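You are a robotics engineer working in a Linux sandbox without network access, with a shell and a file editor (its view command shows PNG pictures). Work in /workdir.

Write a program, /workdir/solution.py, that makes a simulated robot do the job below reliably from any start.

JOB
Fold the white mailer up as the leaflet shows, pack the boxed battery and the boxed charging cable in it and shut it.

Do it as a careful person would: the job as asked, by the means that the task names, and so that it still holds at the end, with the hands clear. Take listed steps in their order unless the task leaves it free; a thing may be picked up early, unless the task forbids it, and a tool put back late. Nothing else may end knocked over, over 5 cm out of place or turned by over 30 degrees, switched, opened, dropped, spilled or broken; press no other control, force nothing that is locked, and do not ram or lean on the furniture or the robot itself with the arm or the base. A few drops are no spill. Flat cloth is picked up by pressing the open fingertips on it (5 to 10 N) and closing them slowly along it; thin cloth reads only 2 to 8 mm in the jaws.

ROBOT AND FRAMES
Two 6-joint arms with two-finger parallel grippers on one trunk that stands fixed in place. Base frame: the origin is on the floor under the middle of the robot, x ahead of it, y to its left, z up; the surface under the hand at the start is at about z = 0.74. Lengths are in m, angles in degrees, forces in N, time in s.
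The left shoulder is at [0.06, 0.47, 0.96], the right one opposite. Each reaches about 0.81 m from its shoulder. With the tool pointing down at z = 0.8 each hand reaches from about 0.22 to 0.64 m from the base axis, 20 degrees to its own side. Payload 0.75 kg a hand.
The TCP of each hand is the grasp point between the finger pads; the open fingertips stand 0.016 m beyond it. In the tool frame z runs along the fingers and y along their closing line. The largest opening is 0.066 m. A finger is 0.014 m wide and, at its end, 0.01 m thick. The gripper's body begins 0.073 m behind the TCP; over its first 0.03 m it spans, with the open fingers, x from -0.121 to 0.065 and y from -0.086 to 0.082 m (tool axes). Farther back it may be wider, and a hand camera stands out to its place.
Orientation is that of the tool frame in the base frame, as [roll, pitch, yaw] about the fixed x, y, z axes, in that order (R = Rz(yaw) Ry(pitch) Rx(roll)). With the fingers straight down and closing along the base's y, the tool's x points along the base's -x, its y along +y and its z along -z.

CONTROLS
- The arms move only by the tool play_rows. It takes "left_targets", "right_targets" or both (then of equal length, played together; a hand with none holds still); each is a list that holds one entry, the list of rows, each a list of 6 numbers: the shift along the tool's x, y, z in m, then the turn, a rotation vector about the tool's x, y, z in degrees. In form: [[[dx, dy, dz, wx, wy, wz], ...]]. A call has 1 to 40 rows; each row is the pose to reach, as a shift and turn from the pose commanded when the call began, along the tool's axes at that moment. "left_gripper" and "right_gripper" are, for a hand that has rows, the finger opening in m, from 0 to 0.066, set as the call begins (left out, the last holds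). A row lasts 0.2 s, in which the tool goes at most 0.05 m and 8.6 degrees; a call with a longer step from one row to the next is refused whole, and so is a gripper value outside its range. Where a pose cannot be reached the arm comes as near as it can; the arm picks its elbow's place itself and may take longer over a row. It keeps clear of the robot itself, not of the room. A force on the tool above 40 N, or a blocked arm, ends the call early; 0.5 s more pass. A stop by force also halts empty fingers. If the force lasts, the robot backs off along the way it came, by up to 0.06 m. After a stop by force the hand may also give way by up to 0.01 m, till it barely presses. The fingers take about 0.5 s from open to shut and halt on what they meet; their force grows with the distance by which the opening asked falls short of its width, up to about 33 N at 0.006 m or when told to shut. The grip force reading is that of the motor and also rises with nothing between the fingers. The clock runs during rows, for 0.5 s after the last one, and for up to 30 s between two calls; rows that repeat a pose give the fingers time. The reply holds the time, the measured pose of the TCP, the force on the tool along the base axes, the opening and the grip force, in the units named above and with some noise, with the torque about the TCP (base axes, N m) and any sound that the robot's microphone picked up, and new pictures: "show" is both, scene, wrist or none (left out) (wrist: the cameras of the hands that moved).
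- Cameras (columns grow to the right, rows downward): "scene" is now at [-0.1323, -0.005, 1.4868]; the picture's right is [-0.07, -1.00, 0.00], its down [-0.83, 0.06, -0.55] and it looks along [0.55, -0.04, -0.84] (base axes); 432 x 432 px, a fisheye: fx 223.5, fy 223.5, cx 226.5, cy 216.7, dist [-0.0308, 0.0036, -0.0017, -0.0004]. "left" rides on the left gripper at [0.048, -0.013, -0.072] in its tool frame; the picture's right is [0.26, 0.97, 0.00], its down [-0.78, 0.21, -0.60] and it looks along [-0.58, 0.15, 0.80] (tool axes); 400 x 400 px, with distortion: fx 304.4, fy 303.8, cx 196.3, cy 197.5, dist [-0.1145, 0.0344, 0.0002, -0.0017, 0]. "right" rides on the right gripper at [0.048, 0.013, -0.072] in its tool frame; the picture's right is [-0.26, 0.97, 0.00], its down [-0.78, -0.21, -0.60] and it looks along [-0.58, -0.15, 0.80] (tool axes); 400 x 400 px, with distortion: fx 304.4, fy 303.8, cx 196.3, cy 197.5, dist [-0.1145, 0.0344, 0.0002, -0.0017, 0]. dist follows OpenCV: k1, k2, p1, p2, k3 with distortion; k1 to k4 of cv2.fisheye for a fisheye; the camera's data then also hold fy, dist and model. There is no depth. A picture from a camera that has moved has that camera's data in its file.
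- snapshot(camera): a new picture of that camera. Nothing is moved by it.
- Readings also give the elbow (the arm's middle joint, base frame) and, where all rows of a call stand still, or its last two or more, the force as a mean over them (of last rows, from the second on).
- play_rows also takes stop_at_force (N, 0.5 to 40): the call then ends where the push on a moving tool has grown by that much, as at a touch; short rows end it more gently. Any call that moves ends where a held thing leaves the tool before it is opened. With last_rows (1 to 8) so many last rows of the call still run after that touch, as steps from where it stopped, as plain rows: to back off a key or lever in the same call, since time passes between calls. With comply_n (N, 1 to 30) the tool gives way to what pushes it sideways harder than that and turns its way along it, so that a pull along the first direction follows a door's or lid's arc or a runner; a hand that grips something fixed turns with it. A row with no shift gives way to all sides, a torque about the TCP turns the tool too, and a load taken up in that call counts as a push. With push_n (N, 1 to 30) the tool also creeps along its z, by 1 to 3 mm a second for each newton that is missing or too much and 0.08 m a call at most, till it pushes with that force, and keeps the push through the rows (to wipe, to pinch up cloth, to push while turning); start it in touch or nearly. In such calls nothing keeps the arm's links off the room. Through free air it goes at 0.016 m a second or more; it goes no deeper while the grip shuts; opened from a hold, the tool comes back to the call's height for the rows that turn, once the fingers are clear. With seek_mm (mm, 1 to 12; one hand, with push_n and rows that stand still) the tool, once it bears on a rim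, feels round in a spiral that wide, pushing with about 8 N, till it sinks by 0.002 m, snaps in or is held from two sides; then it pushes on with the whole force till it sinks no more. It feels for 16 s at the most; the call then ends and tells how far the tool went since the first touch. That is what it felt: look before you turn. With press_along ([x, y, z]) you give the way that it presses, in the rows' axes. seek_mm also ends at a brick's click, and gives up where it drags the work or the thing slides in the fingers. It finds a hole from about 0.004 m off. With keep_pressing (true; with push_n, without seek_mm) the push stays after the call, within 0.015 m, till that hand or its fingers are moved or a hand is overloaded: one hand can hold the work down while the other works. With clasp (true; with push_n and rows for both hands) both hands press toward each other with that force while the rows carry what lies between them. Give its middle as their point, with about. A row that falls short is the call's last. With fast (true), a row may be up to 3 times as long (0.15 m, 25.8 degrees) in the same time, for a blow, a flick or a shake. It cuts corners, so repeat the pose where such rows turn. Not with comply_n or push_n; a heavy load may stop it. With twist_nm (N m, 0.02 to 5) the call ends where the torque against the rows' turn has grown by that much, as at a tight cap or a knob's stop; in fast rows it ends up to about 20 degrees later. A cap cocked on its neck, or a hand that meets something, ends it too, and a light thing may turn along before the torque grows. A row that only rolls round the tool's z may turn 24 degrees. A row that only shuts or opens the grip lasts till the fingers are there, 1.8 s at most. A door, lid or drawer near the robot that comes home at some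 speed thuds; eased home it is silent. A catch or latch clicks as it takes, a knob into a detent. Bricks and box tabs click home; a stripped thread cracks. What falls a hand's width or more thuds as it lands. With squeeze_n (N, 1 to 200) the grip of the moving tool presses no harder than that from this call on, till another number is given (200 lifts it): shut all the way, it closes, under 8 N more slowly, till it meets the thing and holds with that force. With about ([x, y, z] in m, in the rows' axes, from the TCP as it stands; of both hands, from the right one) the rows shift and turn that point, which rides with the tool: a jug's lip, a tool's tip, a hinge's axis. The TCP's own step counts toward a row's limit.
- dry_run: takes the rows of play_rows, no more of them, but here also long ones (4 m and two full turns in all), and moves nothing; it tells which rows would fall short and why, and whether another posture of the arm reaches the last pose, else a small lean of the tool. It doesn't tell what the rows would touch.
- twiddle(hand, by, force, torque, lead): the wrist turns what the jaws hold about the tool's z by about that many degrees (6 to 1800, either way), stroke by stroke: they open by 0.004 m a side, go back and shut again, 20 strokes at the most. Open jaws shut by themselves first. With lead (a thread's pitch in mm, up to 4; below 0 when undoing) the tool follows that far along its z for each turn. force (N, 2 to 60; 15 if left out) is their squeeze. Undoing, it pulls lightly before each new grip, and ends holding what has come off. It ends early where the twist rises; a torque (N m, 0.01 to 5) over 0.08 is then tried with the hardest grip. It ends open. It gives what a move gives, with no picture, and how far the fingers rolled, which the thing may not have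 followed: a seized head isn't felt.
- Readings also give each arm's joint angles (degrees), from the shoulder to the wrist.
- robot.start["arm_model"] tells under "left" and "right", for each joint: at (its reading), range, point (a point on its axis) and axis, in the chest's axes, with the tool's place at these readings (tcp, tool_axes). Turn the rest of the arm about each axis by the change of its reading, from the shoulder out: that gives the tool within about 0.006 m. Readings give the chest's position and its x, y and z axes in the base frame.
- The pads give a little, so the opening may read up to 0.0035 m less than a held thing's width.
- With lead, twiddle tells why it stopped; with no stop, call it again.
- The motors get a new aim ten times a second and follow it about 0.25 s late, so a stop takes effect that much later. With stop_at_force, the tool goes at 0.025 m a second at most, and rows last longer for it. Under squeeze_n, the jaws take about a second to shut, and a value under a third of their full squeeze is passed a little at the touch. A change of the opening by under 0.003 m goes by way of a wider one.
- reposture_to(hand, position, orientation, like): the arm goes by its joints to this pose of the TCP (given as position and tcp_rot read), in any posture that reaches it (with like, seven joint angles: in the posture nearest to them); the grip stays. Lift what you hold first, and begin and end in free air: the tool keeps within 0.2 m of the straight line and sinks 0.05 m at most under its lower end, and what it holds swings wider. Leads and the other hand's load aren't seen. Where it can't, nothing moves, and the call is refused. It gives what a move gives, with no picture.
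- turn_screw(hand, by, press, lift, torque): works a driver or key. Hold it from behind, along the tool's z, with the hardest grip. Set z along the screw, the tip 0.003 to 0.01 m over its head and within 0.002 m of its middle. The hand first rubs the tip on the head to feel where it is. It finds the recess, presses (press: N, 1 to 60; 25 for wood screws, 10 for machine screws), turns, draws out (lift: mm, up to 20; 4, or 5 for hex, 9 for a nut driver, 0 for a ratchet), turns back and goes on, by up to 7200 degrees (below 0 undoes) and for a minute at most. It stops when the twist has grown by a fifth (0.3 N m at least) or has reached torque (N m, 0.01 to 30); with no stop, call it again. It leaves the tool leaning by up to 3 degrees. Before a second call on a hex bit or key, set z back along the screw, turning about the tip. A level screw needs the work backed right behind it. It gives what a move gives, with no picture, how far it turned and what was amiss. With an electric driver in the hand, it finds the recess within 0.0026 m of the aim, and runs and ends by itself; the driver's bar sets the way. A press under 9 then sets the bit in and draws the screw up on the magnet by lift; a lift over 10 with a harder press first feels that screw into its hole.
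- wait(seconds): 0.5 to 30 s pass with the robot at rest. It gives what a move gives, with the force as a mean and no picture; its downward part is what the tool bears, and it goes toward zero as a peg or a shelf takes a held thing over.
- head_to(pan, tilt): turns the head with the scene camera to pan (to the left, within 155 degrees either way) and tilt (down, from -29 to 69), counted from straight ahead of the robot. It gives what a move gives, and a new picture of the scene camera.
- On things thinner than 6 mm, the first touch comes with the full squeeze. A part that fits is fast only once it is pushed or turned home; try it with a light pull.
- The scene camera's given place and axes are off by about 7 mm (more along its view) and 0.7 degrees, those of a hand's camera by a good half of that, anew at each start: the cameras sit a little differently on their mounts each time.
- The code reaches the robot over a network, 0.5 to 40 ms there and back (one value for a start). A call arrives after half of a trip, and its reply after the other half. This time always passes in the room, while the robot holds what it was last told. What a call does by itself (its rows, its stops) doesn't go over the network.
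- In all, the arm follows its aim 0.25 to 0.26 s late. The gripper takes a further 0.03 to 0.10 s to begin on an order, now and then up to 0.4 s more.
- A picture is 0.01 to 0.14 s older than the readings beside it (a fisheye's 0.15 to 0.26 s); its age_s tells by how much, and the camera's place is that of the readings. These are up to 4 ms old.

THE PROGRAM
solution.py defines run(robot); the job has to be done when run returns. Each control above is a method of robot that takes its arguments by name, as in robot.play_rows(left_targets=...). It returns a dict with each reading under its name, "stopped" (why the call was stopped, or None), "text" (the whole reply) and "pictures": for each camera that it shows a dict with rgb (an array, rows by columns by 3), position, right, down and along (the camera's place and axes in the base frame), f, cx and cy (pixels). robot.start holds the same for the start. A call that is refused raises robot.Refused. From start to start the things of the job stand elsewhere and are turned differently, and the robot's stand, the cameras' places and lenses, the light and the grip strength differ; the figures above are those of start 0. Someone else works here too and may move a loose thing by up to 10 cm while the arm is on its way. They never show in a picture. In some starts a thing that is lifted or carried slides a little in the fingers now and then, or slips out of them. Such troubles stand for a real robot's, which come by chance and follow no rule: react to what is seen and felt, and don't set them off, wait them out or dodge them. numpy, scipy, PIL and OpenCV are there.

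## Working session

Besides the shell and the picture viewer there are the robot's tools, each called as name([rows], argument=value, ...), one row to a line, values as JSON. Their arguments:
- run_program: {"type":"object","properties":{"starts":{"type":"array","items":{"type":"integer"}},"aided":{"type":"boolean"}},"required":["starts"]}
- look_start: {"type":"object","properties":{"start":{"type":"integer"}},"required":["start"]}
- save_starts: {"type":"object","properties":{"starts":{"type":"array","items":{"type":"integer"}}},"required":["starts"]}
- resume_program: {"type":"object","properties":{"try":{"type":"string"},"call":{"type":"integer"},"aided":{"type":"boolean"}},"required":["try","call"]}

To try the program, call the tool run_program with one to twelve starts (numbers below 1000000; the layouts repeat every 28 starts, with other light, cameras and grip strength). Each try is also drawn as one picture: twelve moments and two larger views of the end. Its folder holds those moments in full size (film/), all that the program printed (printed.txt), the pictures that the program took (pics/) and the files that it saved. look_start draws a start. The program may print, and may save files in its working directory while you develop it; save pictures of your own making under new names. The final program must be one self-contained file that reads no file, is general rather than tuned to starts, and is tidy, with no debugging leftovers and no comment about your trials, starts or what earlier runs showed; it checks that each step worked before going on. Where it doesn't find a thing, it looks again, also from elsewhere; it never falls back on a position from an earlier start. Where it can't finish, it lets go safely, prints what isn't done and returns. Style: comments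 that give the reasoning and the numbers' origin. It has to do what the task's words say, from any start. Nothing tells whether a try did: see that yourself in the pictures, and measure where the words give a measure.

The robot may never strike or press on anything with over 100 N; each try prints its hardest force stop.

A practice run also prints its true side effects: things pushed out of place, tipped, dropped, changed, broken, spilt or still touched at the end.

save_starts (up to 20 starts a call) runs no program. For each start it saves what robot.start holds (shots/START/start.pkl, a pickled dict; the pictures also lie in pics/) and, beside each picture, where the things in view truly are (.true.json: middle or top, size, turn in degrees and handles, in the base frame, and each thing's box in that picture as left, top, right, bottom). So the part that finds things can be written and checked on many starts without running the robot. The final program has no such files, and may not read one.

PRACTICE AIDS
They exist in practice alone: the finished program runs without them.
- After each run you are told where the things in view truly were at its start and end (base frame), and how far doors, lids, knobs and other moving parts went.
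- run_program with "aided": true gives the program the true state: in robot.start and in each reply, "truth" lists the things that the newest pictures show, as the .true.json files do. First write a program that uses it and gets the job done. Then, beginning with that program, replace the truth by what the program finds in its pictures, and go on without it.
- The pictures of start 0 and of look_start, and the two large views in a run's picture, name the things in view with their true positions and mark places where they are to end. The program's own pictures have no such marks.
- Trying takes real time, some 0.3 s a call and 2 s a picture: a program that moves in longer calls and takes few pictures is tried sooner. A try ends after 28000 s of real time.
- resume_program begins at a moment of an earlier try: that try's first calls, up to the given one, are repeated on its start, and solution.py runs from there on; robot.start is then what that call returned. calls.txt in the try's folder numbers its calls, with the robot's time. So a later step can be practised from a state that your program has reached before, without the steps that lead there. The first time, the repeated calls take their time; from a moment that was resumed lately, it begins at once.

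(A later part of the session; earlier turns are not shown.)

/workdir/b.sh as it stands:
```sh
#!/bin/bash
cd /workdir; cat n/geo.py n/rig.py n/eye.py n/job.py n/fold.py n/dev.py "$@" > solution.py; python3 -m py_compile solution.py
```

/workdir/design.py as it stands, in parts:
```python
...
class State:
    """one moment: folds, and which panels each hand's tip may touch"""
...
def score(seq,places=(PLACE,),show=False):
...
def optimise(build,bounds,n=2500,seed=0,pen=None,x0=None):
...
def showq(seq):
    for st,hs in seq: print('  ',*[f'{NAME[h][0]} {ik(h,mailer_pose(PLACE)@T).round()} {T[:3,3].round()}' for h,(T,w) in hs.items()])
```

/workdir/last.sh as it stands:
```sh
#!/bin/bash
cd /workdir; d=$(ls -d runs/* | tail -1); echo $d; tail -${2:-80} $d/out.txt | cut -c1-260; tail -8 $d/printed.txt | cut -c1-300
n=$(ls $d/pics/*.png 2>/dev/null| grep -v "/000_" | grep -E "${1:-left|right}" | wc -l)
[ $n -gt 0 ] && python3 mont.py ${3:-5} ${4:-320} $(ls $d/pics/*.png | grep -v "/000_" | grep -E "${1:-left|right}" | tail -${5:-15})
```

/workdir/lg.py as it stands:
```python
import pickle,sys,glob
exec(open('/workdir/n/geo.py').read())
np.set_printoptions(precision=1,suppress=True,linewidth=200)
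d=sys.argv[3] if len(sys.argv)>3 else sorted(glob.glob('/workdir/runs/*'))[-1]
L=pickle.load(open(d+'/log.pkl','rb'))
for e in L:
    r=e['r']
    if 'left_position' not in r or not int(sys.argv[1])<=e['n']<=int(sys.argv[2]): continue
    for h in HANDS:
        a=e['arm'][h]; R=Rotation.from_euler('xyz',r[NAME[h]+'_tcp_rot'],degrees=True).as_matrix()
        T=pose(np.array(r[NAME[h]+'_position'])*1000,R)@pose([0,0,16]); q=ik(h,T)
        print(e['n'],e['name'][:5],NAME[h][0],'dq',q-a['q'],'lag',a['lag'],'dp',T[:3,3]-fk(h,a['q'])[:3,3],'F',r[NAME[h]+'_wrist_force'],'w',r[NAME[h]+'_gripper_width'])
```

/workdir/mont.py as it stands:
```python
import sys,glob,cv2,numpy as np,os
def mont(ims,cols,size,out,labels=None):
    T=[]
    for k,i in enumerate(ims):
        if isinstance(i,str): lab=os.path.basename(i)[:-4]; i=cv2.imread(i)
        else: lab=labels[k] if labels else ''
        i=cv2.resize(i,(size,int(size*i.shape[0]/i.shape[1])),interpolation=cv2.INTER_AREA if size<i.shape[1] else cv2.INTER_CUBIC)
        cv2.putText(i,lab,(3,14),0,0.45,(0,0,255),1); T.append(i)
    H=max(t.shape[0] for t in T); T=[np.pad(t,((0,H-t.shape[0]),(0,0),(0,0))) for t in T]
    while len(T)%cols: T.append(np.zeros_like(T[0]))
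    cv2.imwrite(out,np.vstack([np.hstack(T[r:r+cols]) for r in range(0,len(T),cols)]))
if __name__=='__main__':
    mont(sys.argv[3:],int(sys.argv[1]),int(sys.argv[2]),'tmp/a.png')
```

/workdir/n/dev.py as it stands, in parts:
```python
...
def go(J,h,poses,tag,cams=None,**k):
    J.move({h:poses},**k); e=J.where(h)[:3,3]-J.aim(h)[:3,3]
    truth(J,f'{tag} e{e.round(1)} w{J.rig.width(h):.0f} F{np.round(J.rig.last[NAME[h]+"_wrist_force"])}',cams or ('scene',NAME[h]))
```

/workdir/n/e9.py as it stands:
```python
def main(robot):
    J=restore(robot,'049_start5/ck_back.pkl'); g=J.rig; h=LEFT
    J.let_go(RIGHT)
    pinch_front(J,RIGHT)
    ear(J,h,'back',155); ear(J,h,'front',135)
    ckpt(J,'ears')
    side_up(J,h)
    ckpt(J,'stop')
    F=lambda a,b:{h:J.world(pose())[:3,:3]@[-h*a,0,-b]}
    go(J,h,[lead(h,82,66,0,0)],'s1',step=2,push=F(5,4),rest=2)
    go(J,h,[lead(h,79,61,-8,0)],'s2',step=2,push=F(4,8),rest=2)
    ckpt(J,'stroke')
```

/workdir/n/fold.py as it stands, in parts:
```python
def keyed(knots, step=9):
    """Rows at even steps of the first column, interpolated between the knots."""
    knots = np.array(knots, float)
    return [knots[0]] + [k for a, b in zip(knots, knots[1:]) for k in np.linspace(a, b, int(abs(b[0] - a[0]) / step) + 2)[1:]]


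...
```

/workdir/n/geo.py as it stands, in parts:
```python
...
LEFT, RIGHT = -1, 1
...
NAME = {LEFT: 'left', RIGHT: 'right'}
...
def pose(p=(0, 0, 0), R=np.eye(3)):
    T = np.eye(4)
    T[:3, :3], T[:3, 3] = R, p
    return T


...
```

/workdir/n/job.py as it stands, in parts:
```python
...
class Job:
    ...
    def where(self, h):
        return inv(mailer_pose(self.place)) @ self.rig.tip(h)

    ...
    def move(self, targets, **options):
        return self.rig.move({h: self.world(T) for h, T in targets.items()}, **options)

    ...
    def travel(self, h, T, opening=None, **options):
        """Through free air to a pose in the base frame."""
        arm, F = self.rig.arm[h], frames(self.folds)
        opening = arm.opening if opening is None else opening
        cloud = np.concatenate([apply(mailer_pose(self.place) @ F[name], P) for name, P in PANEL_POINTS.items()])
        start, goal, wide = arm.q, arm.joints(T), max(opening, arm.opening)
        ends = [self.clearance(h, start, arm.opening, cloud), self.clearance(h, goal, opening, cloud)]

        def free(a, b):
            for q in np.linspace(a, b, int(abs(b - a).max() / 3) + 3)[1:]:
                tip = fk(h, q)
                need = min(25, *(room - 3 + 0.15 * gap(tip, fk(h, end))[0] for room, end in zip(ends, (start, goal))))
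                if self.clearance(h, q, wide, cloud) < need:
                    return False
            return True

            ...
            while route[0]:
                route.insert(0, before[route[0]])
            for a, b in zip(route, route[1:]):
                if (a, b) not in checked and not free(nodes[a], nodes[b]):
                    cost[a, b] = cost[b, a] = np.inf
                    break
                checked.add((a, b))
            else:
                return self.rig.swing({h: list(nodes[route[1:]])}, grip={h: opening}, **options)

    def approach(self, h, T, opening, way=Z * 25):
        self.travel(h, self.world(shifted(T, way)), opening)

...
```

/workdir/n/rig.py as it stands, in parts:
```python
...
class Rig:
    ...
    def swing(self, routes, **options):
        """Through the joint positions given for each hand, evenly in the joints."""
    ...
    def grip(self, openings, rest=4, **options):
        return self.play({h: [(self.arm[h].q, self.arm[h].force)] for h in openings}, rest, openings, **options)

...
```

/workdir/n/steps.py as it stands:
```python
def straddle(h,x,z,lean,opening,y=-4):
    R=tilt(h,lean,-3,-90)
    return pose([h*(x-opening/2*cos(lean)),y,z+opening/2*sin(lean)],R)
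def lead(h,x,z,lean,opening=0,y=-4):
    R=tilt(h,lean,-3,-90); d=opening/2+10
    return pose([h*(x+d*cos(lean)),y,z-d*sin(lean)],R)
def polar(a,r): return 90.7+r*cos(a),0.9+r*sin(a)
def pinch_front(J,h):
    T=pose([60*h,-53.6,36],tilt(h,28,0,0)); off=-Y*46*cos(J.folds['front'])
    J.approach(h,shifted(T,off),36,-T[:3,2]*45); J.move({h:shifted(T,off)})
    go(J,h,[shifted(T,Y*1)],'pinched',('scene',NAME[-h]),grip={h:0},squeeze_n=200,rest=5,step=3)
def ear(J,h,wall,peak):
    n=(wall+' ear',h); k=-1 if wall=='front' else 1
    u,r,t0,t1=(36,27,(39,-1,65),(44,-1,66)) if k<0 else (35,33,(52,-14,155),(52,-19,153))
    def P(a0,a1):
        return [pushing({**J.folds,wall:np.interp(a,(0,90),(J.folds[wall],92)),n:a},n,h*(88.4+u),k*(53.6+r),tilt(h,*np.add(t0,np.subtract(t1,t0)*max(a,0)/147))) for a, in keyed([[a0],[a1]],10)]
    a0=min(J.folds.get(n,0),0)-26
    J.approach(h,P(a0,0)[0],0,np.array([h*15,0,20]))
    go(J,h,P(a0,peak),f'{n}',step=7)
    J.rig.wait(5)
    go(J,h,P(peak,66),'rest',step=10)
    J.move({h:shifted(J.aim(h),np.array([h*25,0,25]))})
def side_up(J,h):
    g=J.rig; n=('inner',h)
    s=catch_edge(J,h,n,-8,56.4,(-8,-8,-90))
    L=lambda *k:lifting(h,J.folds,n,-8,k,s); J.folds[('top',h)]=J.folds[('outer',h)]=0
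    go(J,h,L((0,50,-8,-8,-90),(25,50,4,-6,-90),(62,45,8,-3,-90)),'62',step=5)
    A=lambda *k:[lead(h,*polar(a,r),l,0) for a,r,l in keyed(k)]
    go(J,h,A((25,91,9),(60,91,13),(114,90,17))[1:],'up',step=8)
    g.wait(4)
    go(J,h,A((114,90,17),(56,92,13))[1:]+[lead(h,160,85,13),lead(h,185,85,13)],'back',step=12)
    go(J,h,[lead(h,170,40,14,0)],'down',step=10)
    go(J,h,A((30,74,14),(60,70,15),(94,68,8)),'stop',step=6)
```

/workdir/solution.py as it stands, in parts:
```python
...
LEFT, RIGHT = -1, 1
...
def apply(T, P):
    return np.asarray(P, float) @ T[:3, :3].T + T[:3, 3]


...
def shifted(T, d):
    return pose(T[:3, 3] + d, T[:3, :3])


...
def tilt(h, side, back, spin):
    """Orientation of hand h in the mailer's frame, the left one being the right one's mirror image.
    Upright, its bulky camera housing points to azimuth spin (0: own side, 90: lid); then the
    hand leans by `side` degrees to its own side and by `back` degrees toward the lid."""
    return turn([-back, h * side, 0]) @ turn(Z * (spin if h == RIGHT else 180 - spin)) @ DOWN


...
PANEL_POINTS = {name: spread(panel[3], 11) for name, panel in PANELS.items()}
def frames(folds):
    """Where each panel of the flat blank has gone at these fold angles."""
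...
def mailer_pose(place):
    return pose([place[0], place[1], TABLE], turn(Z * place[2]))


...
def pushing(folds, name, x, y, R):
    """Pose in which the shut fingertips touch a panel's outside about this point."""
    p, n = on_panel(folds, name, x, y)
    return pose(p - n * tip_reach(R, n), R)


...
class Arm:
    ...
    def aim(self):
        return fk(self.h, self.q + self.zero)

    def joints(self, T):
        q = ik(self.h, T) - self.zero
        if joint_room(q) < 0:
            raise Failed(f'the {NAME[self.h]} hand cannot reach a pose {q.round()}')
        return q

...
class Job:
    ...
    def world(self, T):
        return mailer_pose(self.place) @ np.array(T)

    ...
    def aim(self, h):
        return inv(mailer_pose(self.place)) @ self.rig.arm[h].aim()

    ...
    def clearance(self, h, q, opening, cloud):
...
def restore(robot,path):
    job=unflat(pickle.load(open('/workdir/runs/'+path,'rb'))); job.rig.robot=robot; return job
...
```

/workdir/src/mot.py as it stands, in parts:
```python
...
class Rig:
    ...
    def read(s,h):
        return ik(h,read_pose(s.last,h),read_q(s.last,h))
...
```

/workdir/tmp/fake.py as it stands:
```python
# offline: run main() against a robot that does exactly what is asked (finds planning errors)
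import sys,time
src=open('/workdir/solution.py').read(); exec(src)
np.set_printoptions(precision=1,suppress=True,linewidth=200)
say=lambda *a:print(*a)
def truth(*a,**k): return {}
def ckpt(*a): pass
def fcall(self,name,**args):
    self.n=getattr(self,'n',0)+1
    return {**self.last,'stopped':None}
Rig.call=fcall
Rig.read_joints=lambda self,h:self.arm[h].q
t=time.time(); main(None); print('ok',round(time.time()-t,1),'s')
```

resume_program(try="runs/049_start5", call=104, aided=true)

```text
start 5: the program ran to its end; ended at 246 s after 7 calls; force stops 0; side effects: spares box front is still touched; picture: runs/050_start5/film.png
truly, at the start (base frame, m): white mailer middle [0.304, -0.008, 0.741], turned -81.0 degrees; boxed battery middle [0.323, -0.343, 0.748], turned 127.0 degrees; white mailer inside top [0.308, -0.008, 0.742], turned -81.0 degrees; boxed charging cable middle [0.296, 0.302, 0.749], turned 161.0 degrees; white mailer right outer wall middle [0.321, -0.127, 0.741], turned to -0.0 degrees (shut 90.0, open 0.0); white mailer right wall top middle [0.326, -0.158, 0.741], turned to 0.0 degrees (shut 90.0, open 0.0); white mailer right inner wall middle [0.331, -0.188, 0.741], turned to 0.0 degrees (shut 90.0, open 0.0); white mailer right back ear middle [0.4, -0.107, 0.741], turned to 0.0 degrees (shut 90.0, open 0.0); white mailer right front ear middle [0.24, -0.131, 0.741], turned to -0.0 degrees (shut 90.0, open 0.0); white mailer back wall middle [0.385, 0.004, 0.741], turned to -0.0 degrees (shut 90.0, open 0.0); white mailer front wall middle [0.222, -0.02, 0.741], turned to 0.0 degrees (shut 90.0, open 0.0); white mailer right lid wing middle [0.483, -0.087, 0.741], turned to 0.0 degrees (shut 90.0, open 0.0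); white mailer left back ear middle [0.367, 0.114, 0.741], turned to 0.0 degrees (shut 90.0, open 0.0); white mailer left outer wall middle [0.286, 0.111, 0.741], turned to -0.0 degrees (shut 90.0, open 0.0); white mailer left wall top middle [0.281, 0.141, 0.741], turned to 0.0 degrees (shut 90.0, open 0.0); white mailer left inner wall middle [0.277, 0.172, 0.741], turned to 0.0 degrees (shut 90.0, open 0.0)
truly, at the end (base frame, m): white mailer middle [0.333, 0.005, 0.741], turned -85.0 degrees; boxed battery middle [0.323, -0.343, 0.748], turned 127.0 degrees; white mailer inside top [0.337, 0.005, 0.742], turned -85.0 degrees; boxed charging cable middle [0.296, 0.302, 0.749], turned 161.0 degrees; white mailer right front ear middle [0.289, -0.111, 0.769], turned to -0.0 degrees (shut 90.0, open 0.0); white mailer left lid wing middle [0.39, 0.114, 0.852], turned to 0.1 degrees (shut 90.0, open 0.0); white mailer left back ear middle [0.386, 0.121, 0.768], turned to -12.5 degrees (shut 90.0, open 0.0); white mailer front wall middle [0.28, 0.001, 0.77], turned to 89.6 degrees (shut 90.0, open 0.0); white mailer right outer wall middle [0.343, -0.115, 0.741], turned to 0.1 degrees (shut 90.0, open 0.0); white mailer left inner wall middle [0.319, 0.186, 0.742], turned to -0.0 degrees (shut 90.0, open 0.0); white mailer left outer wall middle [0.324, 0.124, 0.741], turned to 0.2 degrees (shut 90.0, open 0.0); white mailer right wall top middle [0.345, -0.146, 0.741], turned to -0.7 degrees (shut 90.0, open 0.0); white mailer left front ear middle [0.271, 0.112, 0.768], turned to 0.0 degrees (shut 90.0, open 0.0); white mailer back wall middle [0.39, 0.009, 0.77], turned to 84.3 degrees (shut 90.0, open 0.0); white mailer right inner wall middle [0.348, -0.177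, 0.741], turned to 0.7 degrees (shut 90.0, open 0.0); white mailer right lid wing middle [0.406, -0.094, 0.852], turned to 0.1 degrees (shut 90.0, open 0.0)
truly, parts that move: white mailer right outer wall turns from 90 (shut) to 0 (open) degrees: -0 at the start, -3 to 1.1 on the way, 0.1 at the end; white mailer right wall top turns from 90 (shut) to 0 (open) degrees: 0 at the start, -0.8 to 0 on the way, -0.7 at the end; white mailer right inner wall turns from 90 (shut) to 0 (open) degrees: 0 at the start, 0 to 1.7 on the way, 0.7 at the end; white mailer right back ear turns from 90 (shut) to 0 (open) degrees: 0 at the start, -23.4 to 0.1 on the way, -10.3 at the end; white mailer right front ear turns from 90 (shut) to 0 (open) degrees: -0 at the start, -0 to -0 on the way, -0 at the end; white mailer back wall turns from 90 (shut) to 0 (open) degrees: -0 at the start, -0.1 to 150.4 on the way, 84.3 at the end; white mailer front wall turns from 90 (shut) to 0 (open) degrees: 0 at the start, 0 to 89.6 on the way, 89.6 at the end; white mailer right lid wing turns from 90 (shut) to 0 (open) degrees: 0 at the start, 0 to 0.1 on the way, 0.1 at the end
```

```bash
cd /workdir && ./last.sh 'left' 40 5 320 10
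```

```text
runs/050_start5
T 111 pinched e[-1.1 -1.2  1.3] w2 F[-8. -9.  5.] moved [-1.4  3.3  1.7] front=90 back=84 Lbe=-12 Rbe=-10
Traceback (most recent call last):
  File "solution.py", line 768, in run
    try: main(robot)
         ~~~~^^^^^^^
  File "solution.py", line 819, in main
    ear(J,h,'back',155); ear(J,h,'front',135)
    ~~~^^^^^^^^^^^^^^^^
  File "solution.py", line 799, in ear
    J.approach(h,P(a0,0)[0],0,np.array([h*15,0,20]))
    ~~~~~~~~~~^^^^^^^^^^^^^^^^^^^^^^^^^^^^^^^^^^^^^^
  File "solution.py", line 649, in approach
    self.travel(h, self.world(shifted(T, way)), opening)
    ~~~~~~~~~~~^^^^^^^^^^^^^^^^^^^^^^^^^^^^^^^^^^^^^^^^^
  File "solution.py", line 636, in travel
    raise Failed(f'no free way for the {NAME[h]} hand')
<run_path>.Failed: no free way for the left hand
```

```bash
cd /workdir && cat > tmp/t.py <<'EOF'
src=open('/workdir/solution.py').read(); exec(src)
np.set_printoptions(precision=1,suppress=True,linewidth=200)
J=restore(None,'049_start5/ck_back.pkl'); print(J.folds,J.place)
h=LEFT
F=frames(J.folds)
cloud=np.concatenate([apply(mailer_pose(J.place) @ F[name], P) for name, P in PANEL_POINTS.items()])
print('start',J.clearance(h,J.rig.arm[h].q,26,cloud),J.rig.arm[h].q,J.aim(h)[:3,3])
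n=('back ear',h)
for a0 in (-20,-26,-32,-38):
    T=pushing({**J.folds,n:a0},n,h*(88.4+35),53.6+33,tilt(h,52,-14,155))
    for w in (0,1):
        T2=shifted(T,np.array([h*15,0,20])*w); q=J.rig.arm[h].joints(J.world(T2))
        print(a0,w,T2[:3,3],q,round(J.clearance(h,q,0,cloud),1),round(J.clearance(h,q,26,cloud),1))
EOF
python3 tmp/t.py; python3 lg.py 105 111
```

```text
{('top', -1): 0.7, ('inner', -1): -0.0, ('outer', 1): -0.1, ('top', 1): -0.8, ('inner', 1): 0.9, 'front': 69.4, 'back': 88.2, ('front ear', -1): 0.0, ('back ear', -1): -12.3, ('outer', -1): 0.2, ('front ear', 1): 0.0, ('back ear', 1): -9.7, 'lid': 0.0, 'tuck': -0.0, ('wing', 1): 0.1, ('wing', -1): 0.1} [333.   -1.1 -87.1]
start 19.034483353872474 [  31.6   23.3  127.2  106.8   35.  -146.4] [-141.    47.1   69.3]
-20 0 [-117.3   77.5   33.2] [  32.1   34.4  120.6  121.1   38.9 -144.1] -2.1 -2.8
-20 1 [-132.3   77.5   53.2] [  30.    30.   123.2  116.6   38.8 -140.8] 3.7 3.7
-26 0 [-115.    80.    33.1] [  32.2   34.7  119.8  120.6   38.6 -143.4] -4.2 -3.2
-26 1 [-130.    80.    53.1] [  30.1   30.3  122.4  116.2   38.5 -140.2] 4.2 3.7
-32 0 [-112.5   82.1   33. ] [  32.3   34.9  119.1  120.2   38.3 -142.8] -3.8 -2.3
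-32 1 [-127.5   82.1   53. ] [  30.3   30.6  121.7  115.8   38.3 -139.6] 6.1 1.2
-38 0 [-109.9   84.    33. ] [  32.5   35.2  118.4  120.    38.  -142.3] -2.9 -3.8
-38 1 [-124.9   84.    53. ] [  30.5   30.9  121.   115.6   38.  -139. ] 8.0 1.1
105 play_ l dq [ 0.  -0.2  0.2 -0.1 -0.1 -0. ] lag [-1. -1.  1. -1.  1.  1.] dp [-1.1  0.6  0.4] F [8.6, -7.5, -8.8] w 0.0261
105 play_ r dq [ 0.2  0.  -0.1 -0.   0.1 -0.3] lag [ 1.  -1.  -1.   1.  -0.8 -1. ] dp [-0.9  1.3  0.2] F [-1.1, -0.8, -6.3] w 0.0655
106 play_ l dq [ 0.  -0.3  0.3 -0.1 -0.1 -0. ] lag [-1. -1.  1. -1.  1.  1.] dp [-1.2  0.7  0.5] F [7.2, -6.2, -9.6] w 0.0261
106 play_ r dq [ 0.2 -0.1 -0.2 -0.4  0.1  0.6] lag [ 1.  -1.  -0.1 -1.   1.   1. ] dp [-0.1  1.8  1.5] F [6.0, 5.9, -9.7] w 0.0655
107 play_ l dq [-0.  -0.3  0.3 -0.1 -0.1 -0. ] lag [-1. -1.  1. -1.  1.  1.] dp [-1.4  0.9  0.7] F [7.0, -5.1, -9.3] w 0.0261
107 play_ r dq [ 0.1  0.1  0.2 -0.2 -0.3  0.3] lag [ 1.  1. -1. -1. -1.  1.] dp [-0.6 -1.  -1.8] F [-5.9, -10.9, 3.2] w 0.0355
108 play_ l dq [-0.  -0.3  0.3 -0.2 -0.1 -0. ] lag [-1. -1.  1. -1.  1.  1.] dp [-1.4  1.   0.8] F [6.2, -5.5, -8.4] w 0.0261
108 play_ r dq [ 0.1  0.1  0.2  0.2 -0.4  0.1] lag [ 1.  1. -1.  1. -1. -1.] dp [-0.6 -0.7 -1.5] F [-5.2, -8.3, 5.9] w 0.0355
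109 play_ l dq [-0.  -0.4  0.4 -0.2 -0.1  0.1] lag [-1. -1.  1. -1.  1.  1.] dp [-1.5  1.1  1.1] F [5.4, -5.1, -7.6] w 0.0261
109 play_ r dq [ 0.1 -0.2  0.1  0.7  0.1 -1.1] lag [-1.  1. -1. -1.  1.  1.] dp [-1.3  0.9  1.2] F [-7.5, -8.9, 4.7] w 0.0015
```

```bash
cd /workdir && python3 - <<'EOF'
s=open('n/job.py').read()
s=s.replace("""        start, goal, wide = arm.q, arm.joints(T), max(opening, arm.opening)
        ends = [self.clearance(h, start, arm.opening, cloud), self.clearance(h, goal, opening, cloud)]
""","""        if opening < arm.opening:
            self.rig.grip({h: opening}, rest=1)
        start, goal = arm.q, arm.joints(T)
        ends = [self.clearance(h, q, arm.opening, cloud) for q in (start, goal)]
""").replace("self.clearance(h, q, wide, cloud)","self.clearance(h, q, arm.opening, cloud)")
s=s.replace("""                return self.rig.swing({h: list(nodes[route[1:]])}, grip={h: opening}, **options)
""","""                break
        reply = self.rig.swing({h: list(nodes[route[1:]])}, **options)
        if opening > arm.opening:
            self.rig.grip({h: opening}, rest=1)
        return reply
""")
open('n/job.py','w').write(s)
s=open('n/steps.py').read()
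s=s.replace("""    go(J,h,[shifted(T,Y*1)],'pinched',('scene',NAME[-h]),grip={h:0},squeeze_n=200,rest=5,step=3)""","""    truth(J,'over')
    go(J,h,[shifted(T,Y*1)],'to',('scene',),grip={h:12},step=2)
    J.rig.grip({h:0},squeeze_n=7); truth(J,'soft')
    J.rig.grip({h:0},squeeze_n=200); truth(J,'hard')""")
s=s.replace("a0=min(J.folds.get(n,0),0)-26","a0=min(J.folds.get(n,0),0)-22")
open('n/steps.py','w').write(s)
EOF
./b.sh n/steps.py n/e9.py && python3 tmp/fake.py
```

```text
catch ('inner', -1) 5.0 [ 7.   0.  -5.1]
ok 1.5 s
```

resume_program(try="runs/049_start5", call=104, aided=true)

```text
start 5: the program ran to its end; ended at 337 s after 60 calls; force stops 0; side effects: spares box front is still touched; spares box left roll is still touched; spares box left inner is still touched; picture: runs/051_start5/film.png
truly, at the start (base frame, m): white mailer middle [0.304, -0.008, 0.741], turned -81.0 degrees; boxed battery middle [0.323, -0.343, 0.748], turned 127.0 degrees; white mailer inside top [0.308, -0.008, 0.742], turned -81.0 degrees; boxed charging cable middle [0.296, 0.302, 0.749], turned 161.0 degrees; white mailer right outer wall middle [0.321, -0.127, 0.741], turned to -0.0 degrees (shut 90.0, open 0.0); white mailer right wall top middle [0.326, -0.158, 0.741], turned to 0.0 degrees (shut 90.0, open 0.0); white mailer right inner wall middle [0.331, -0.188, 0.741], turned to 0.0 degrees (shut 90.0, open 0.0); white mailer right back ear middle [0.4, -0.107, 0.741], turned to 0.0 degrees (shut 90.0, open 0.0); white mailer right front ear middle [0.24, -0.131, 0.741], turned to -0.0 degrees (shut 90.0, open 0.0); white mailer back wall middle [0.385, 0.004, 0.741], turned to -0.0 degrees (shut 90.0, open 0.0); white mailer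 front wall middle [0.222, -0.02, 0.741], turned to 0.0 degrees (shut 90.0, open 0.0); white mailer right lid wing middle [0.483, -0.087, 0.741], turned to 0.0 degrees (shut 90.0, open 0.0); white mailer left back ear middle [0.367, 0.114, 0.741], turned to 0.0 degrees (shut 90.0, open 0.0); white mailer left outer wall middle [0.286, 0.111, 0.741], turned to -0.0 degrees (shut 90.0, open 0.0); white mailer left wall top middle [0.281, 0.141, 0.741], turned to 0.0 degrees (shut 90.0, open 0.0); white mailer left inner wall middle [0.277, 0.172, 0.741], turned to 0.0 degrees (shut 90.0, open 0.0)
truly, at the end (base frame, m): white mailer middle [0.341, 0.003, 0.741], turned -86.0 degrees; boxed battery middle [0.323, -0.343, 0.748], turned 127.0 degrees; white mailer inside top [0.345, 0.003, 0.742], turned -86.0 degrees; boxed charging cable middle [0.296, 0.302, 0.749], turned 161.0 degrees; white mailer left wall top middle [0.335, 0.091, 0.8], turned to 52.7 degrees (shut 90.0, open 0.0); white mailer left inner wall middle [0.337, 0.061, 0.796], turned to 49.6 degrees (shut 90.0, open 0.0); white mailer left outer wall middle [0.335, 0.093, 0.77], turned to 90.4 degrees (shut 90.0, open 0.0); white mailer right front ear middle [0.294, -0.112, 0.768], turned to -0.0 degrees (shut 90.0, open 0.0); white mailer front wall middle [0.286, -0.001, 0.77], turned to 88.6 degrees (shut 90.0, open 0.0); white mailer back wall middle [0.398, 0.006, 0.77], turned to 81.3 degrees (shut 90.0, open 0.0); white mailer lid middle [0.41, 0.007, 0.85], turned to 0.1 degrees (shut 90.0, open 0.0); white mailer right inner wall middle [0.352, -0.179, 0.741], turned to 0.6 degrees (shut 90.0, open 0.0); white mailer right lid wing middle [0.417, -0.097, 0.852], turned to 0.1 degrees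 (shut 90.0, open 0.0); white mailer tuck flap middle [0.422, 0.008, 0.927], turned to -0.0 degrees (shut 90.0, open 0.0); mailer leaflet middle [0.766, 0.013, 0.873], turned -90.0 degrees
truly, parts that move: white mailer right outer wall turns from 90 (shut) to 0 (open) degrees: -0 at the start, -0.1 to 0.1 on the way, 0.1 at the end; white mailer right wall top turns from 90 (shut) to 0 (open) degrees: 0 at the start, -0.8 to 0 on the way, -0.6 at the end; white mailer right inner wall turns from 90 (shut) to 0 (open) degrees: 0 at the start, 0 to 0.9 on the way, 0.6 at the end; white mailer right back ear turns from 90 (shut) to 0 (open) degrees: 0 at the start, -10.4 to 0 on the way, -10.4 at the end; white mailer right front ear turns from 90 (shut) to 0 (open) degrees: -0 at the start, -0 to -0 on the way, -0 at the end; white mailer back wall turns from 90 (shut) to 0 (open) degrees: -0 at the start, -0 to 88.5 on the way, 81.3 at the end; white mailer front wall turns from 90 (shut) to 0 (open) degrees: 0 at the start, 0 to 89.8 on the way, 88.6 at the end; white mailer right lid wing turns from 90 (shut) to 0 (open) degrees: 0 at the start, 0 to 0.1 on the way, 0.1 at the end
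```

```bash
cd /workdir && ./last.sh 'left' 40 5 320 10
```

```text
runs/051_start5
T 110 over moved [ 0.8  0.9 -0. ] front=69 back=88 Lbe=-12
T 112 to e[ 0.5 -1.1 -1.3] w12 F[-8. -9.  4.] moved [12.3  3.   3.9] back=87
T 114 soft moved [-6.9 -2.8 -2.9] front=88 back=86
T 116 hard moved [-0.2 -0.  -0.1] 
T 121 ('back ear', -1) e[-2.5 -1.1 -2.1] w0 F[-6.  8.  8.] moved [-0.3 -0.  -0. ] front=89 back=88 Lbe=141 Rbe=-10
T 125 rest e[-0.1 -0.6 -0. ] w0 F[  8.  -7. -11.] moved [ 0.1  0.  -0.4] back=83 Lbe=82
T 130 ('front ear', -1) e[-1.8  0.3 -0.4] w0 F[-7. 10.  8.] moved [ 2.4 -1.4 -1.8] Lfe=132
T 134 rest e[0.3 0.5 0.5] w0 F[  9.  -8. -12.] moved [-1.2  0.8  0.5] Lfe=77
CKPT ears call 135 t 290.8
catch ('inner', -1) 2.9 [ 1.4  0.3 -1.3]
T 140 pass1 moved [-0.4 -0.4  0.6] front=90 Lt=14 Li=23
T 142 pass2 moved [-1.1 -0.2  0.8] Lt=-0 Li=7
T 145 62 e[-0.6  1.3  4.2] w0 F[-5.  6.  5.] moved [-0.2 -0.6  0.1] Lt=14 Li=49
T 148 up e[-0.2 -0.7  1.6] w0 F[-9. 11.  4.] moved [0.7 0.6 0.8] front=88 back=82 Lfe=89 Lbe=88 Lo=83 Lt=12 Li=59
T 152 back e[ 0.2 -0.8  1.3] w0 F[ 10. -11.  -4.] moved [-0.5  0.2 -0. ] Lfe=85 Lo=44 Lt=1 Li=32
T 155 down e[ 1.  -1.7  0.5] w0 F[-8.  8.  5.] moved [ 0. -0.  0.] front=88
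T 158 stop e[-0.3  0.3  1.5] w0 F[-9. 14.  2.] moved [0.1 0.1 0. ] Lo=88 Lt=3 Li=36
CKPT stop call 158 t 334.2
T 161 s1 e[ 6.5 -4.3 -1.6] w0 F[-7. 17.  3.] moved [-1.   0.3  0.7] Lo=90 Lt=23 Li=60
T 164 s2 e[ 6.2 -2.3 -1.2] w0 F[-5. 14. 11.] moved [-0.  0.  0.] Lt=53 Li=50
CKPT stroke call 164 t 337.4
```

```bash
cd /workdir && cat > n/e10.py <<'EOF'
def main(robot):
    J=restore(robot,'051_start5/ck_stroke.pkl'); g=J.rig; h=LEFT
    F=lambda a,b:{h:J.world(pose())[:3,:3]@[-h*a,0,-b]}
    M=lambda x,z,l=0:straddle(h,x,z,l,0)
    go(J,h,[M(85,62,-3)],'ease',step=2,push=F(1,3),rest=1)
    say(J.where(h)[:3,3])
    go(J,h,[M(83.5,63)],'open',step=2,push=F(0,1),grip={h:22},rest=3)
    say(J.where(h)[:3,3])
    for z in (56,48,35,18):
        go(J,h,[M(83.5,z)],f'z{z}',step=3,push=F(0,3),rest=1)
    ckpt(J,'die')
    go(J,h,[M(86,18)],'w12',step=2,push=F(0,0),grip={h:12},rest=3)
    go(J,h,[M(88,18)],'w0',step=2,push=F(0,0),grip={h:0},squeeze_n=200,rest=4)
    ckpt(J,'shut')
EOF
./b.sh n/steps.py n/e10.py && python3 tmp/fake.py
```

```text
[-85.  -4.  62.]
[-83.5  -4.   63. ]
ok 0.2 s
```

resume_program(try="runs/051_start5", call=164, aided=true)

```text
start 5: the program ran to its end; ended at 350 s after 24 calls; force stops 0; side effects: spares box front is still touched; spares box left side is still touched; spares box left inner is still touched; picture: runs/052_start5/film.png
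truly, at the start (base frame, m): white mailer middle [0.304, -0.008, 0.741], turned -81.0 degrees; boxed battery middle [0.323, -0.343, 0.748], turned 127.0 degrees; white mailer inside top [0.308, -0.008, 0.742], turned -81.0 degrees; boxed charging cable middle [0.296, 0.302, 0.749], turned 161.0 degrees; white mailer right outer wall middle [0.321, -0.127, 0.741], turned to -0.0 degrees (shut 90.0, open 0.0); white mailer right wall top middle [0.326, -0.158, 0.741], turned to 0.0 degrees (shut 90.0, open 0.0); white mailer right inner wall middle [0.331, -0.188, 0.741], turned to 0.0 degrees (shut 90.0, open 0.0); white mailer right back ear middle [0.4, -0.107, 0.741], turned to 0.0 degrees (shut 90.0, open 0.0); white mailer right front ear middle [0.24, -0.131, 0.741], turned to -0.0 degrees (shut 90.0, open 0.0); white mailer back wall middle [0.385, 0.004, 0.741], turned to -0.0 degrees (shut 90.0, open 0.0); white mailer front wall middle [0.222, -0.02, 0.741], turned to 0.0 degrees (shut 90.0, open 0.0); white mailer right lid wing middle [0.483, -0.087, 0.741], turned to 0.0 degrees (shut 90.0, open 0.0); white mailer left back ear middle [0.367, 0.114, 0.741], turned to 0.0 degrees (shut 90.0, open 0.0); white mailer left outer wall middle [0.286, 0.111, 0.741], turned to -0.0 degrees (shut 90.0, open 0.0); white mailer left wall top middle [0.281, 0.141, 0.741], turned to 0.0 degrees (shut 90.0, open 0.0); white mailer left inner wall middle [0.277, 0.172, 0.741], turned to 0.0 degrees (shut 90.0, open 0.0)
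truly, at the end (base frame, m): white mailer middle [0.341, 0.002, 0.741], turned -87.0 degrees; boxed battery middle [0.323, -0.343, 0.748], turned 127.0 degrees; white mailer inside top [0.345, 0.003, 0.742], turned -87.0 degrees; boxed charging cable middle [0.296, 0.302, 0.749], turned 161.0 degrees; white mailer left inner wall middle [0.336, 0.089, 0.773], turned to 117.6 degrees (shut 90.0, open 0.0); white mailer left outer wall middle [0.335, 0.093, 0.77], turned to 90.1 degrees (shut 90.0, open 0.0); white mailer left wall top middle [0.335, 0.091, 0.8], turned to 62.3 degrees (shut 90.0, open 0.0); white mailer right front ear middle [0.293, -0.112, 0.768], turned to -0.0 degrees (shut 90.0, open 0.0); white mailer front wall middle [0.287, -0.001, 0.77], turned to 88.7 degrees (shut 90.0, open 0.0); white mailer back wall middle [0.398, 0.006, 0.77], turned to 82.1 degrees (shut 90.0, open 0.0); white mailer right inner wall middle [0.352, -0.179, 0.741], turned to 0.6 degrees (shut 90.0, open 0.0); white mailer lid middle [0.409, 0.006, 0.85], turned to 0.1 degrees (shut 90.0, open 0.0); white mailer right lid wing middle [0.416, -0.097, 0.852], turned to 0.1 degrees (shut 90.0, open 0.0); white mailer tuck flap middle [0.42, 0.007, 0.928], turned to -0.0 degrees (shut 90.0, open 0.0); mailer leaflet middle [0.766, 0.013, 0.873], turned -90.0 degrees
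truly, parts that move: white mailer right outer wall turns from 90 (shut) to 0 (open) degrees: -0 at the start, -0.1 to 0.2 on the way, 0.2 at the end; white mailer right wall top turns from 90 (shut) to 0 (open) degrees: 0 at the start, -0.8 to 0 on the way, -0.6 at the end; white mailer right inner wall turns from 90 (shut) to 0 (open) degrees: 0 at the start, 0 to 0.9 on the way, 0.6 at the end; white mailer right back ear turns from 90 (shut) to 0 (open) degrees: 0 at the start, -10.4 to 0 on the way, -10.3 at the end; white mailer right front ear turns from 90 (shut) to 0 (open) degrees: -0 at the start, -0 to -0 on the way, -0 at the end; white mailer back wall turns from 90 (shut) to 0 (open) degrees: -0 at the start, -0 to 88.5 on the way, 82.1 at the end; white mailer front wall turns from 90 (shut) to 0 (open) degrees: 0 at the start, 0 to 89.8 on the way, 88.7 at the end; white mailer right lid wing turns from 90 (shut) to 0 (open) degrees: 0 at the start, 0 to 0.1 on the way, 0.1 at the end
```

```bash
cd /workdir && ./last.sh 'left' 40 4 320 8
```

```text
runs/052_start5
T 167 ease e[ 1.4 -2.4  0.3] w0 F[ 10. -16.  -1.] moved [ 0.1  0.  -0. ] front=89 back=81 Lo=90 Lt=45 Li=47
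[-83.6  -6.4  62.3]
T 170 open e[-0.5 -1.8  0. ] w22 F[  9. -17.  -5.] moved [0. 0. 0.] Lt=40 Li=49
[-84.   -5.8  63. ]
T 173 z56 e[-0.6 -1.7 -1.9] w22 F[ 2. -4.  8.] moved [-0.1  0.   0. ] Lt=58 Li=63
T 176 z48 e[-1.  -1.9 -2.7] w22 F[ 2. -4.  7.] moved [0.1 0.  0. ] Lo=88 Lt=64 Li=76
T 179 z35 e[-2.1 -2.4 -2.8] w22 F[ 2. -5.  6.] moved [-0.  0.  0.] Lo=89 Lt=65 Li=94
T 182 z18 e[-2.2 -2.2 -3.7] w22 F[ 1. -3.  6.] moved [0. 0. 0.] Lt=63 Li=105
CKPT die call 182 t 346.8
T 185 w12 e[ 0.3 -0.6  0.8] w12 F[  9. -15.  -8.] moved [-0.   0.1 -0.2] Lo=90 Lt=61 Li=112
T 188 w0 e[ 0.7 -0.3  0.8] w6 F[ 10. -16.  -2.] moved [-0.  -0.3 -0.2] Lt=62 Li=118
CKPT shut call 188 t 350.2
```

```bash
cd /workdir && export OMP_NUM_THREADS=1 && cat > tmp/d12.py <<'EOF'
exec(open('design.py').read())
h=LEFT
def st(b): return State({'front':90,'back':b,('back ear',h):85,('front ear',h):85,('outer',h):44,('inner',h):32},{LEFT:[('back ear',h)],RIGHT:['front']},{RIGHT:[('front ear',RIGHT)]})
A=pose([60,-53.6,36],tilt(RIGHT,28,0,0)),2
for side,back in ((0,-15),(0,-25),(-10,-20),(10,-20),(5,-30),(10,-35)):
    seq=[(st(b),{LEFT:(pose([-90,y,z],tilt(h,side,back,-90)),0),RIGHT:A}) for b,y,z in ((82,36,59),(93,27,55))]
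    print(side,back); score(seq,show=True); showq(seq[:1])
EOF
python3 tmp/d12.py
```

```text
0 -15
   lbody:('wing', -1)@1=-1.3 rfing*@0=0.8 rq@0=1.1 rbody:lid@1=1.2 lfing:lid@1=1.4 hands@1=1.9
   l [  55.   34.   91.  -17.   48. -115.] [-90.  36.  59.] r [ 53.  28. 112.  45.  23. 104.] [ 60. -54.  36.]
0 -25
   lbody:('wing', -1)@1=-0.5 rfing*@0=0.8 rq@0=1.1 rbody:lid@1=1.2 hands@1=1.7
   l [ 59.  32.  97. -32.  42. -99.] [-90.  36.  59.] r [ 53.  28. 112.  45.  23. 104.] [ 60. -54.  36.]
-10 -20
   lbody:lid@1=-1.0 rfing*@0=0.8 hands@1=1.1 rq@0=1.1 rbody:lid@1=1.2 lfing:lid@1=2.1
   l [  59.   38.   85.  -26.   59. -107.] [-90.  36.  59.] r [ 53.  28. 112.  45.  23. 104.] [ 60. -54.  36.]
10 -20
   lbody:('wing', -1)@1=-0.8 rfing*@0=0.8 rq@0=1.1 rbody:lid@1=1.2 lq@1=1.8 lfing:('wing', -1)@1=2.1
   l [  54.   29.  102.  -20.   31. -110.] [-90.  36.  59.] r [ 53.  28. 112.  45.  23. 104.] [ 60. -54.  36.]
5 -30
   lbody:('wing', -1)@1=0.1 rfing*@0=0.8 lbody:('inner', -1)@0=1.1 rq@0=1.1 rbody:lid@1=1.2 hands@1=2.0 lq@1=2.2
   l [ 60.  30. 103. -44.  34. -86.] [-90.  36.  59.] r [ 53.  28. 112.  45.  23. 104.] [ 60. -54.  36.]
10 -35
   lbody:('inner', -1)@1=0.3 rfing*@0=0.8 lfing:('inner', -1)@1=1.1 rq@0=1.1 rbody:lid@1=1.2 lq@0=1.6 lplat@1=1.9 ltable@1=2.2
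   l [ 60.  28. 109. -61.  28. -68.] [-90.  36.  59.] r [ 53.  28. 112.  45.  23. 104.] [ 60. -54.  36.]
```

```bash
cd /workdir && export OMP_NUM_THREADS=1 && cat > tmp/d12.py <<'EOF'
exec(open('design.py').read())
h=LEFT
A=pose([60,-53.6,36],tilt(RIGHT,28,0,0)),2
for flap in ({},{('outer',h):44,('inner',h):32}):
    S={b:State({'front':90,'back':b,('back ear',h):85,('front ear',h):80,**flap},{LEFT:['back','lid',('wing',h),('back ear',h)],RIGHT:['front']},{RIGHT:[('front ear',RIGHT)]}) for b in (72,96)}
    def build(x): return [(s,{LEFT:(pushing(s.folds,'back',-x[3],53.6+x[4],tilt(h,*x[:3])),0)}) for s in S.values()]
    for seed in (0,1):
        x=optimise(build,[(0,70),(-10,45),(60,260),(70,82),(40,58)],n=900,seed=seed); showq(build(x))
n=('back ear',h)
S={a:State({'front':90,'back':90,n:a},{LEFT:[n],RIGHT:['front']},{RIGHT:[('front ear',RIGHT)]}) for a in (150,165)}
for t in ((52,-19,153),(50,-24,153),(45,-25,150)):
    for a,s in S.items(): score([(s,{LEFT:(pushing(s.folds,n,-88.4-35,53.6+33,tilt(h,*t)),0),RIGHT:A})],show=True)
EOF
python3 tmp/d12.py
```

```text
best 0.58 [45, 37, 251, 82, 58]
   lq@0=0.9 lfing*@0=1.1 lbody*@0=1.2 ltable@0=1.2
   l [  27.   59.   63.   57.   83. -155.] [-82.  81.  53.]
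   l [  28.   54.   72.   58.   80. -158.] [-82.  58.  60.]
best 0.57 [45, 37, 251, 82, 58]
   lq@0=0.9 lfing*@0=1.1 lbody*@0=1.2 ltable@0=1.2
   l [  27.   59.   63.   57.   83. -155.] [-82.  81.  53.]
   l [  28.   54.   72.   58.   80. -158.] [-82.  58.  60.]
best 0.54 [43, 37, 253, 82, 58]
   lq@0=0.9 lfing*@0=1.0 lbody*@0=1.1 ltable@0=1.3 lfing:('inner', -1)@1=1.5 lbody:tuck@0=2.2
   l [  27.   59.   62.   55.   83. -155.] [-82.  81.  53.]
   l [  29.   54.   71.   56.   80. -158.] [-82.  58.  60.]
best 0.55 [42, 37, 254, 82, 58]
   lq@0=0.9 lfing*@0=1.0 lbody*@0=1.1 ltable@0=1.4 lfing:('inner', -1)@1=1.6 lbody:tuck@0=2.1
   l [  28.   59.   62.   54.   84. -155.] [-82.  81.  53.]
   l [  29.   54.   70.   55.   81. -158.] [-82.  58.  60.]
   lbody:('wing', -1)@0=0.3 ltable@0=0.8 rfing*@0=0.8 lfing:('wing', -1)@0=0.9 rq@0=1.1 lq@0=1.8 rbody:lid@0=1.9
   lbody:('wing', -1)@0=-0.1 lfing:('wing', -1)@0=0.3 ltable@0=0.8 rfing*@0=0.8 rq@0=1.1 ltip:back@0=1.3 lq@0=1.9 rbody:lid@0=1.9 lfing*@0=2.0
   lbody:('wing', -1)@0=0.5 lq@0=0.6 rfing*@0=0.8 ltable@0=0.8 rq@0=1.1 lfing:('front ear', -1)@0=1.6 rbody:lid@0=1.9 ltip:back@0=2.1
   lbody:('wing', -1)@0=-0.0 lq@0=0.7 rfing*@0=0.8 ltable@0=0.8 rq@0=1.1 lfing:('wing', -1)@0=1.1 ltip:back@0=1.4 rbody:lid@0=1.9 lfing*@0=2.2
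   lbody:('wing', -1)@0=0.2 lq@0=0.5 rfing*@0=0.8 ltable@0=1.1 rq@0=1.1 lfing:('front ear', -1)@0=1.5 rbody:lid@0=1.9
   lbody:('wing', -1)@0=-0.2 lq@0=0.7 rfing*@0=0.8 ltable@0=1.1 rq@0=1.1 lfing:('wing', -1)@0=1.2 ltip:back@0=1.5 rbody:lid@0=1.9 lfing*@0=2.1
```

```bash
cd /workdir && export OMP_NUM_THREADS=1 && cat > tmp/d12.py <<'EOF'
exec(open('design.py').read())
h=LEFT; n=('wing',h)
for flap in ({('outer',h):44,('inner',h):32},):
    S={b:State({'front':90,'back':b,('back ear',h):85,('front ear',h):80,**flap},{LEFT:[n]}) for b in (74,97)}
    def build(x): return [(s,{LEFT:(pushing(s.folds,n,-x[3],x[4],tilt(h,*x[:3])),0)}) for s in S.values()]
    for b in ((120,200),(-130,-50),(-30,60)):
        x=optimise(build,[(0,80),(-15,45),b,(108,120),(160,195)],n=700); showq(build(x))
EOF
python3 tmp/d12.py
```

```text
best 3.09 [27, 9, 183, 120, 195]
   
   l [ 31.  33.  79.  31.  64. -75.] [-120.  104.  134.]
   l [ 35.  24.  93.  32.  59. -75.] [-120.   47.  143.]
best 2.83 [45, 15, -50, 120, 195]
   
   l [ 24.  36.  84.  53.  66. 139.] [-120.  105.  133.]
   l [ 27.  26.  99.  56.  61. 136.] [-120.   48.  143.]
best 3.01 [34, 13, -4, 120, 195]
   
   l [ 28.  34.  80.  40.  66. 105.] [-120.  103.  134.]
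   l [ 31.  25.  94.  42.  61. 104.] [-120.   48.  143.]
```

```bash
cd /workdir && export OMP_NUM_THREADS=1 && python3 - <<'EOF'
s=open('n/steps.py').read()
s=s.replace("""    go(J,h,[lead(h,170,40,14,0)],'down',step=10)
    go(J,h,A((30,74,14),(60,70,15),(94,68,8)),'stop',step=6)
""","""def nudge(J,h):
    P=lambda *k:[pushing({'back':a},('wing',h),h*114,185,tilt(h,35,8,175)) for a, in keyed(k,4)]
    J.approach(h,P([72])[0],0,np.array([h*15,5,10]))
    go(J,h,P([72],[97]),'nudge',('scene',),step=6,rest=3)
    go(J,h,P([97],[78]),'nudged',('scene',),step=8)
def side_in(J,h):
    A=lambda *k:[lead(h,*polar(a,r),l,0) for a,r,l in keyed(k)]
    J.approach(h,lead(h,170,40,14,0),0,np.array([h*8,0,30]))
    J.move({h:lead(h,170,40,14,0)})
    go(J,h,A((30,74,14),(60,70,15),(94,68,8)),'stop',step=6)
    ckpt(J,'stop')
    F=lambda a,b:{h:J.world(pose())[:3,:3]@[-h*a,0,-b]}
    M=lambda x,z,l=0:straddle(h,x,z,l,0)
    go(J,h,[lead(h,82,66,0,0)],'s1',step=2,push=F(5,4),rest=2)
    go(J,h,[lead(h,79,61,-8,0)],'s2',step=2,push=F(4,8),rest=2)
    J.move({h:M(85,62,-3)},step=2,push=F(1,3),rest=1)
    go(J,h,[M(83.5,63)],'open',step=2,push=F(0,1),grip={h:22},rest=3)
    for z in (56,48,35,18):
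        go(J,h,[M(83.5,z)],f'z{z}',step=3,push=F(0,3),rest=1)
    ckpt(J,'die')
    go(J,h,[M(86,18)],'w12',step=2,push=F(0,0),grip={h:12},rest=3)
    go(J,h,[M(88,18)],'w0',step=2,push=F(0,0),grip={h:0},squeeze_n=200,rest=4)
    ckpt(J,'shut')
""")
open('n/steps.py','w').write(s)
EOF
cat > n/e9.py <<'EOF'
def main(robot):
    J=restore(robot,'051_start5/ck_ears.pkl'); g=J.rig; h=LEFT
    nudge(J,h)
    side_up(J,h)
    J.folds.update({('outer',h):44,('inner',h):32})
    nudge(J,h)
    side_in(J,h)
EOF
./b.sh n/steps.py n/e9.py && python3 tmp/fake.py
```

```text
catch ('inner', -1) 5.0 [ 7.  -0.  -5.1]
ok 3.1 s
```

resume_program(try="runs/051_start5", call=135, aided=true)

```text
start 5: the program ran to its end; ended at 374 s after 49 calls; force stops 1, the hardest at 40 N; side effects: spares box front is still touched; spares box left roll is still touched; spares box left inner is still touched; picture: runs/053_start5/film.png
truly, at the start (base frame, m): white mailer middle [0.304, -0.008, 0.741], turned -81.0 degrees; boxed battery middle [0.323, -0.343, 0.748], turned 127.0 degrees; white mailer inside top [0.308, -0.008, 0.742], turned -81.0 degrees; boxed charging cable middle [0.296, 0.302, 0.749], turned 161.0 degrees; white mailer right outer wall middle [0.321, -0.127, 0.741], turned to -0.0 degrees (shut 90.0, open 0.0); white mailer right wall top middle [0.326, -0.158, 0.741], turned to 0.0 degrees (shut 90.0, open 0.0); white mailer right inner wall middle [0.331, -0.188, 0.741], turned to 0.0 degrees (shut 90.0, open 0.0); white mailer right back ear middle [0.4, -0.107, 0.741], turned to 0.0 degrees (shut 90.0, open 0.0); white mailer right front ear middle [0.24, -0.131, 0.741], turned to -0.0 degrees (shut 90.0, open 0.0); white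 mailer back wall middle [0.385, 0.004, 0.741], turned to -0.0 degrees (shut 90.0, open 0.0); white mailer front wall middle [0.222, -0.02, 0.741], turned to 0.0 degrees (shut 90.0, open 0.0); white mailer right lid wing middle [0.483, -0.087, 0.741], turned to 0.0 degrees (shut 90.0, open 0.0); white mailer left back ear middle [0.367, 0.114, 0.741], turned to 0.0 degrees (shut 90.0, open 0.0); white mailer left outer wall middle [0.286, 0.111, 0.741], turned to -0.0 degrees (shut 90.0, open 0.0); white mailer left wall top middle [0.281, 0.141, 0.741], turned to 0.0 degrees (shut 90.0, open 0.0); white mailer left inner wall middle [0.277, 0.172, 0.741], turned to 0.0 degrees (shut 90.0, open 0.0)
truly, at the end (base frame, m): white mailer middle [0.34, 0.003, 0.741], turned -86.0 degrees; boxed battery middle [0.323, -0.343, 0.748], turned 127.0 degrees; white mailer inside top [0.344, 0.003, 0.742], turned -86.0 degrees; boxed charging cable middle [0.296, 0.302, 0.749], turned 161.0 degrees; white mailer left inner wall middle [0.335, 0.072, 0.798], turned to 8.3 degrees (shut 90.0, open 0.0); white mailer left wall top middle [0.333, 0.103, 0.798], turned to 94.3 degrees (shut 90.0, open 0.0); white mailer left outer wall middle [0.333, 0.1, 0.77], turned to 77.9 degrees (shut 90.0, open 0.0); white mailer right front ear middle [0.293, -0.112, 0.768], turned to -0.0 degrees (shut 90.0, open 0.0); white mailer front wall middle [0.286, -0.001, 0.77], turned to 88.7 degrees (shut 90.0, open 0.0); white mailer lid middle [0.397, 0.007, 0.851], turned to 1.4 degrees (shut 90.0, open 0.0); white mailer back wall middle [0.395, 0.007, 0.77], turned to 87.3 degrees (shut 90.0, open 0.0); white mailer right lid wing middle [0.404, -0.097, 0.853], turned to 0.1 degrees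 (shut 90.0, open 0.0); white mailer right inner wall middle [0.352, -0.179, 0.741], turned to 0.5 degrees (shut 90.0, open 0.0); white mailer tuck flap middle [0.399, 0.007, 0.93], turned to -0.0 degrees (shut 90.0, open 0.0); mailer leaflet middle [0.766, 0.013, 0.873], turned -90.0 degrees
truly, parts that move: white mailer right outer wall turns from 90 (shut) to 0 (open) degrees: -0 at the start, -0.1 to 0.1 on the way, 0.1 at the end; white mailer right wall top turns from 90 (shut) to 0 (open) degrees: 0 at the start, -0.8 to 0 on the way, -0.6 at the end; white mailer right inner wall turns from 90 (shut) to 0 (open) degrees: 0 at the start, 0 to 0.9 on the way, 0.5 at the end; white mailer right back ear turns from 90 (shut) to 0 (open) degrees: 0 at the start, -10.4 to 0 on the way, -10.3 at the end; white mailer right front ear turns from 90 (shut) to 0 (open) degrees: -0 at the start, -0 to -0 on the way, -0 at the end; white mailer back wall turns from 90 (shut) to 0 (open) degrees: -0 at the start, -0 to 92 on the way, 87.3 at the end; white mailer front wall turns from 90 (shut) to 0 (open) degrees: 0 at the start, 0 to 90.1 on the way, 88.7 at the end; white mailer right lid wing turns from 90 (shut) to 0 (open) degrees: 0 at the start, 0 to 0.1 on the way, 0.1 at the end
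```

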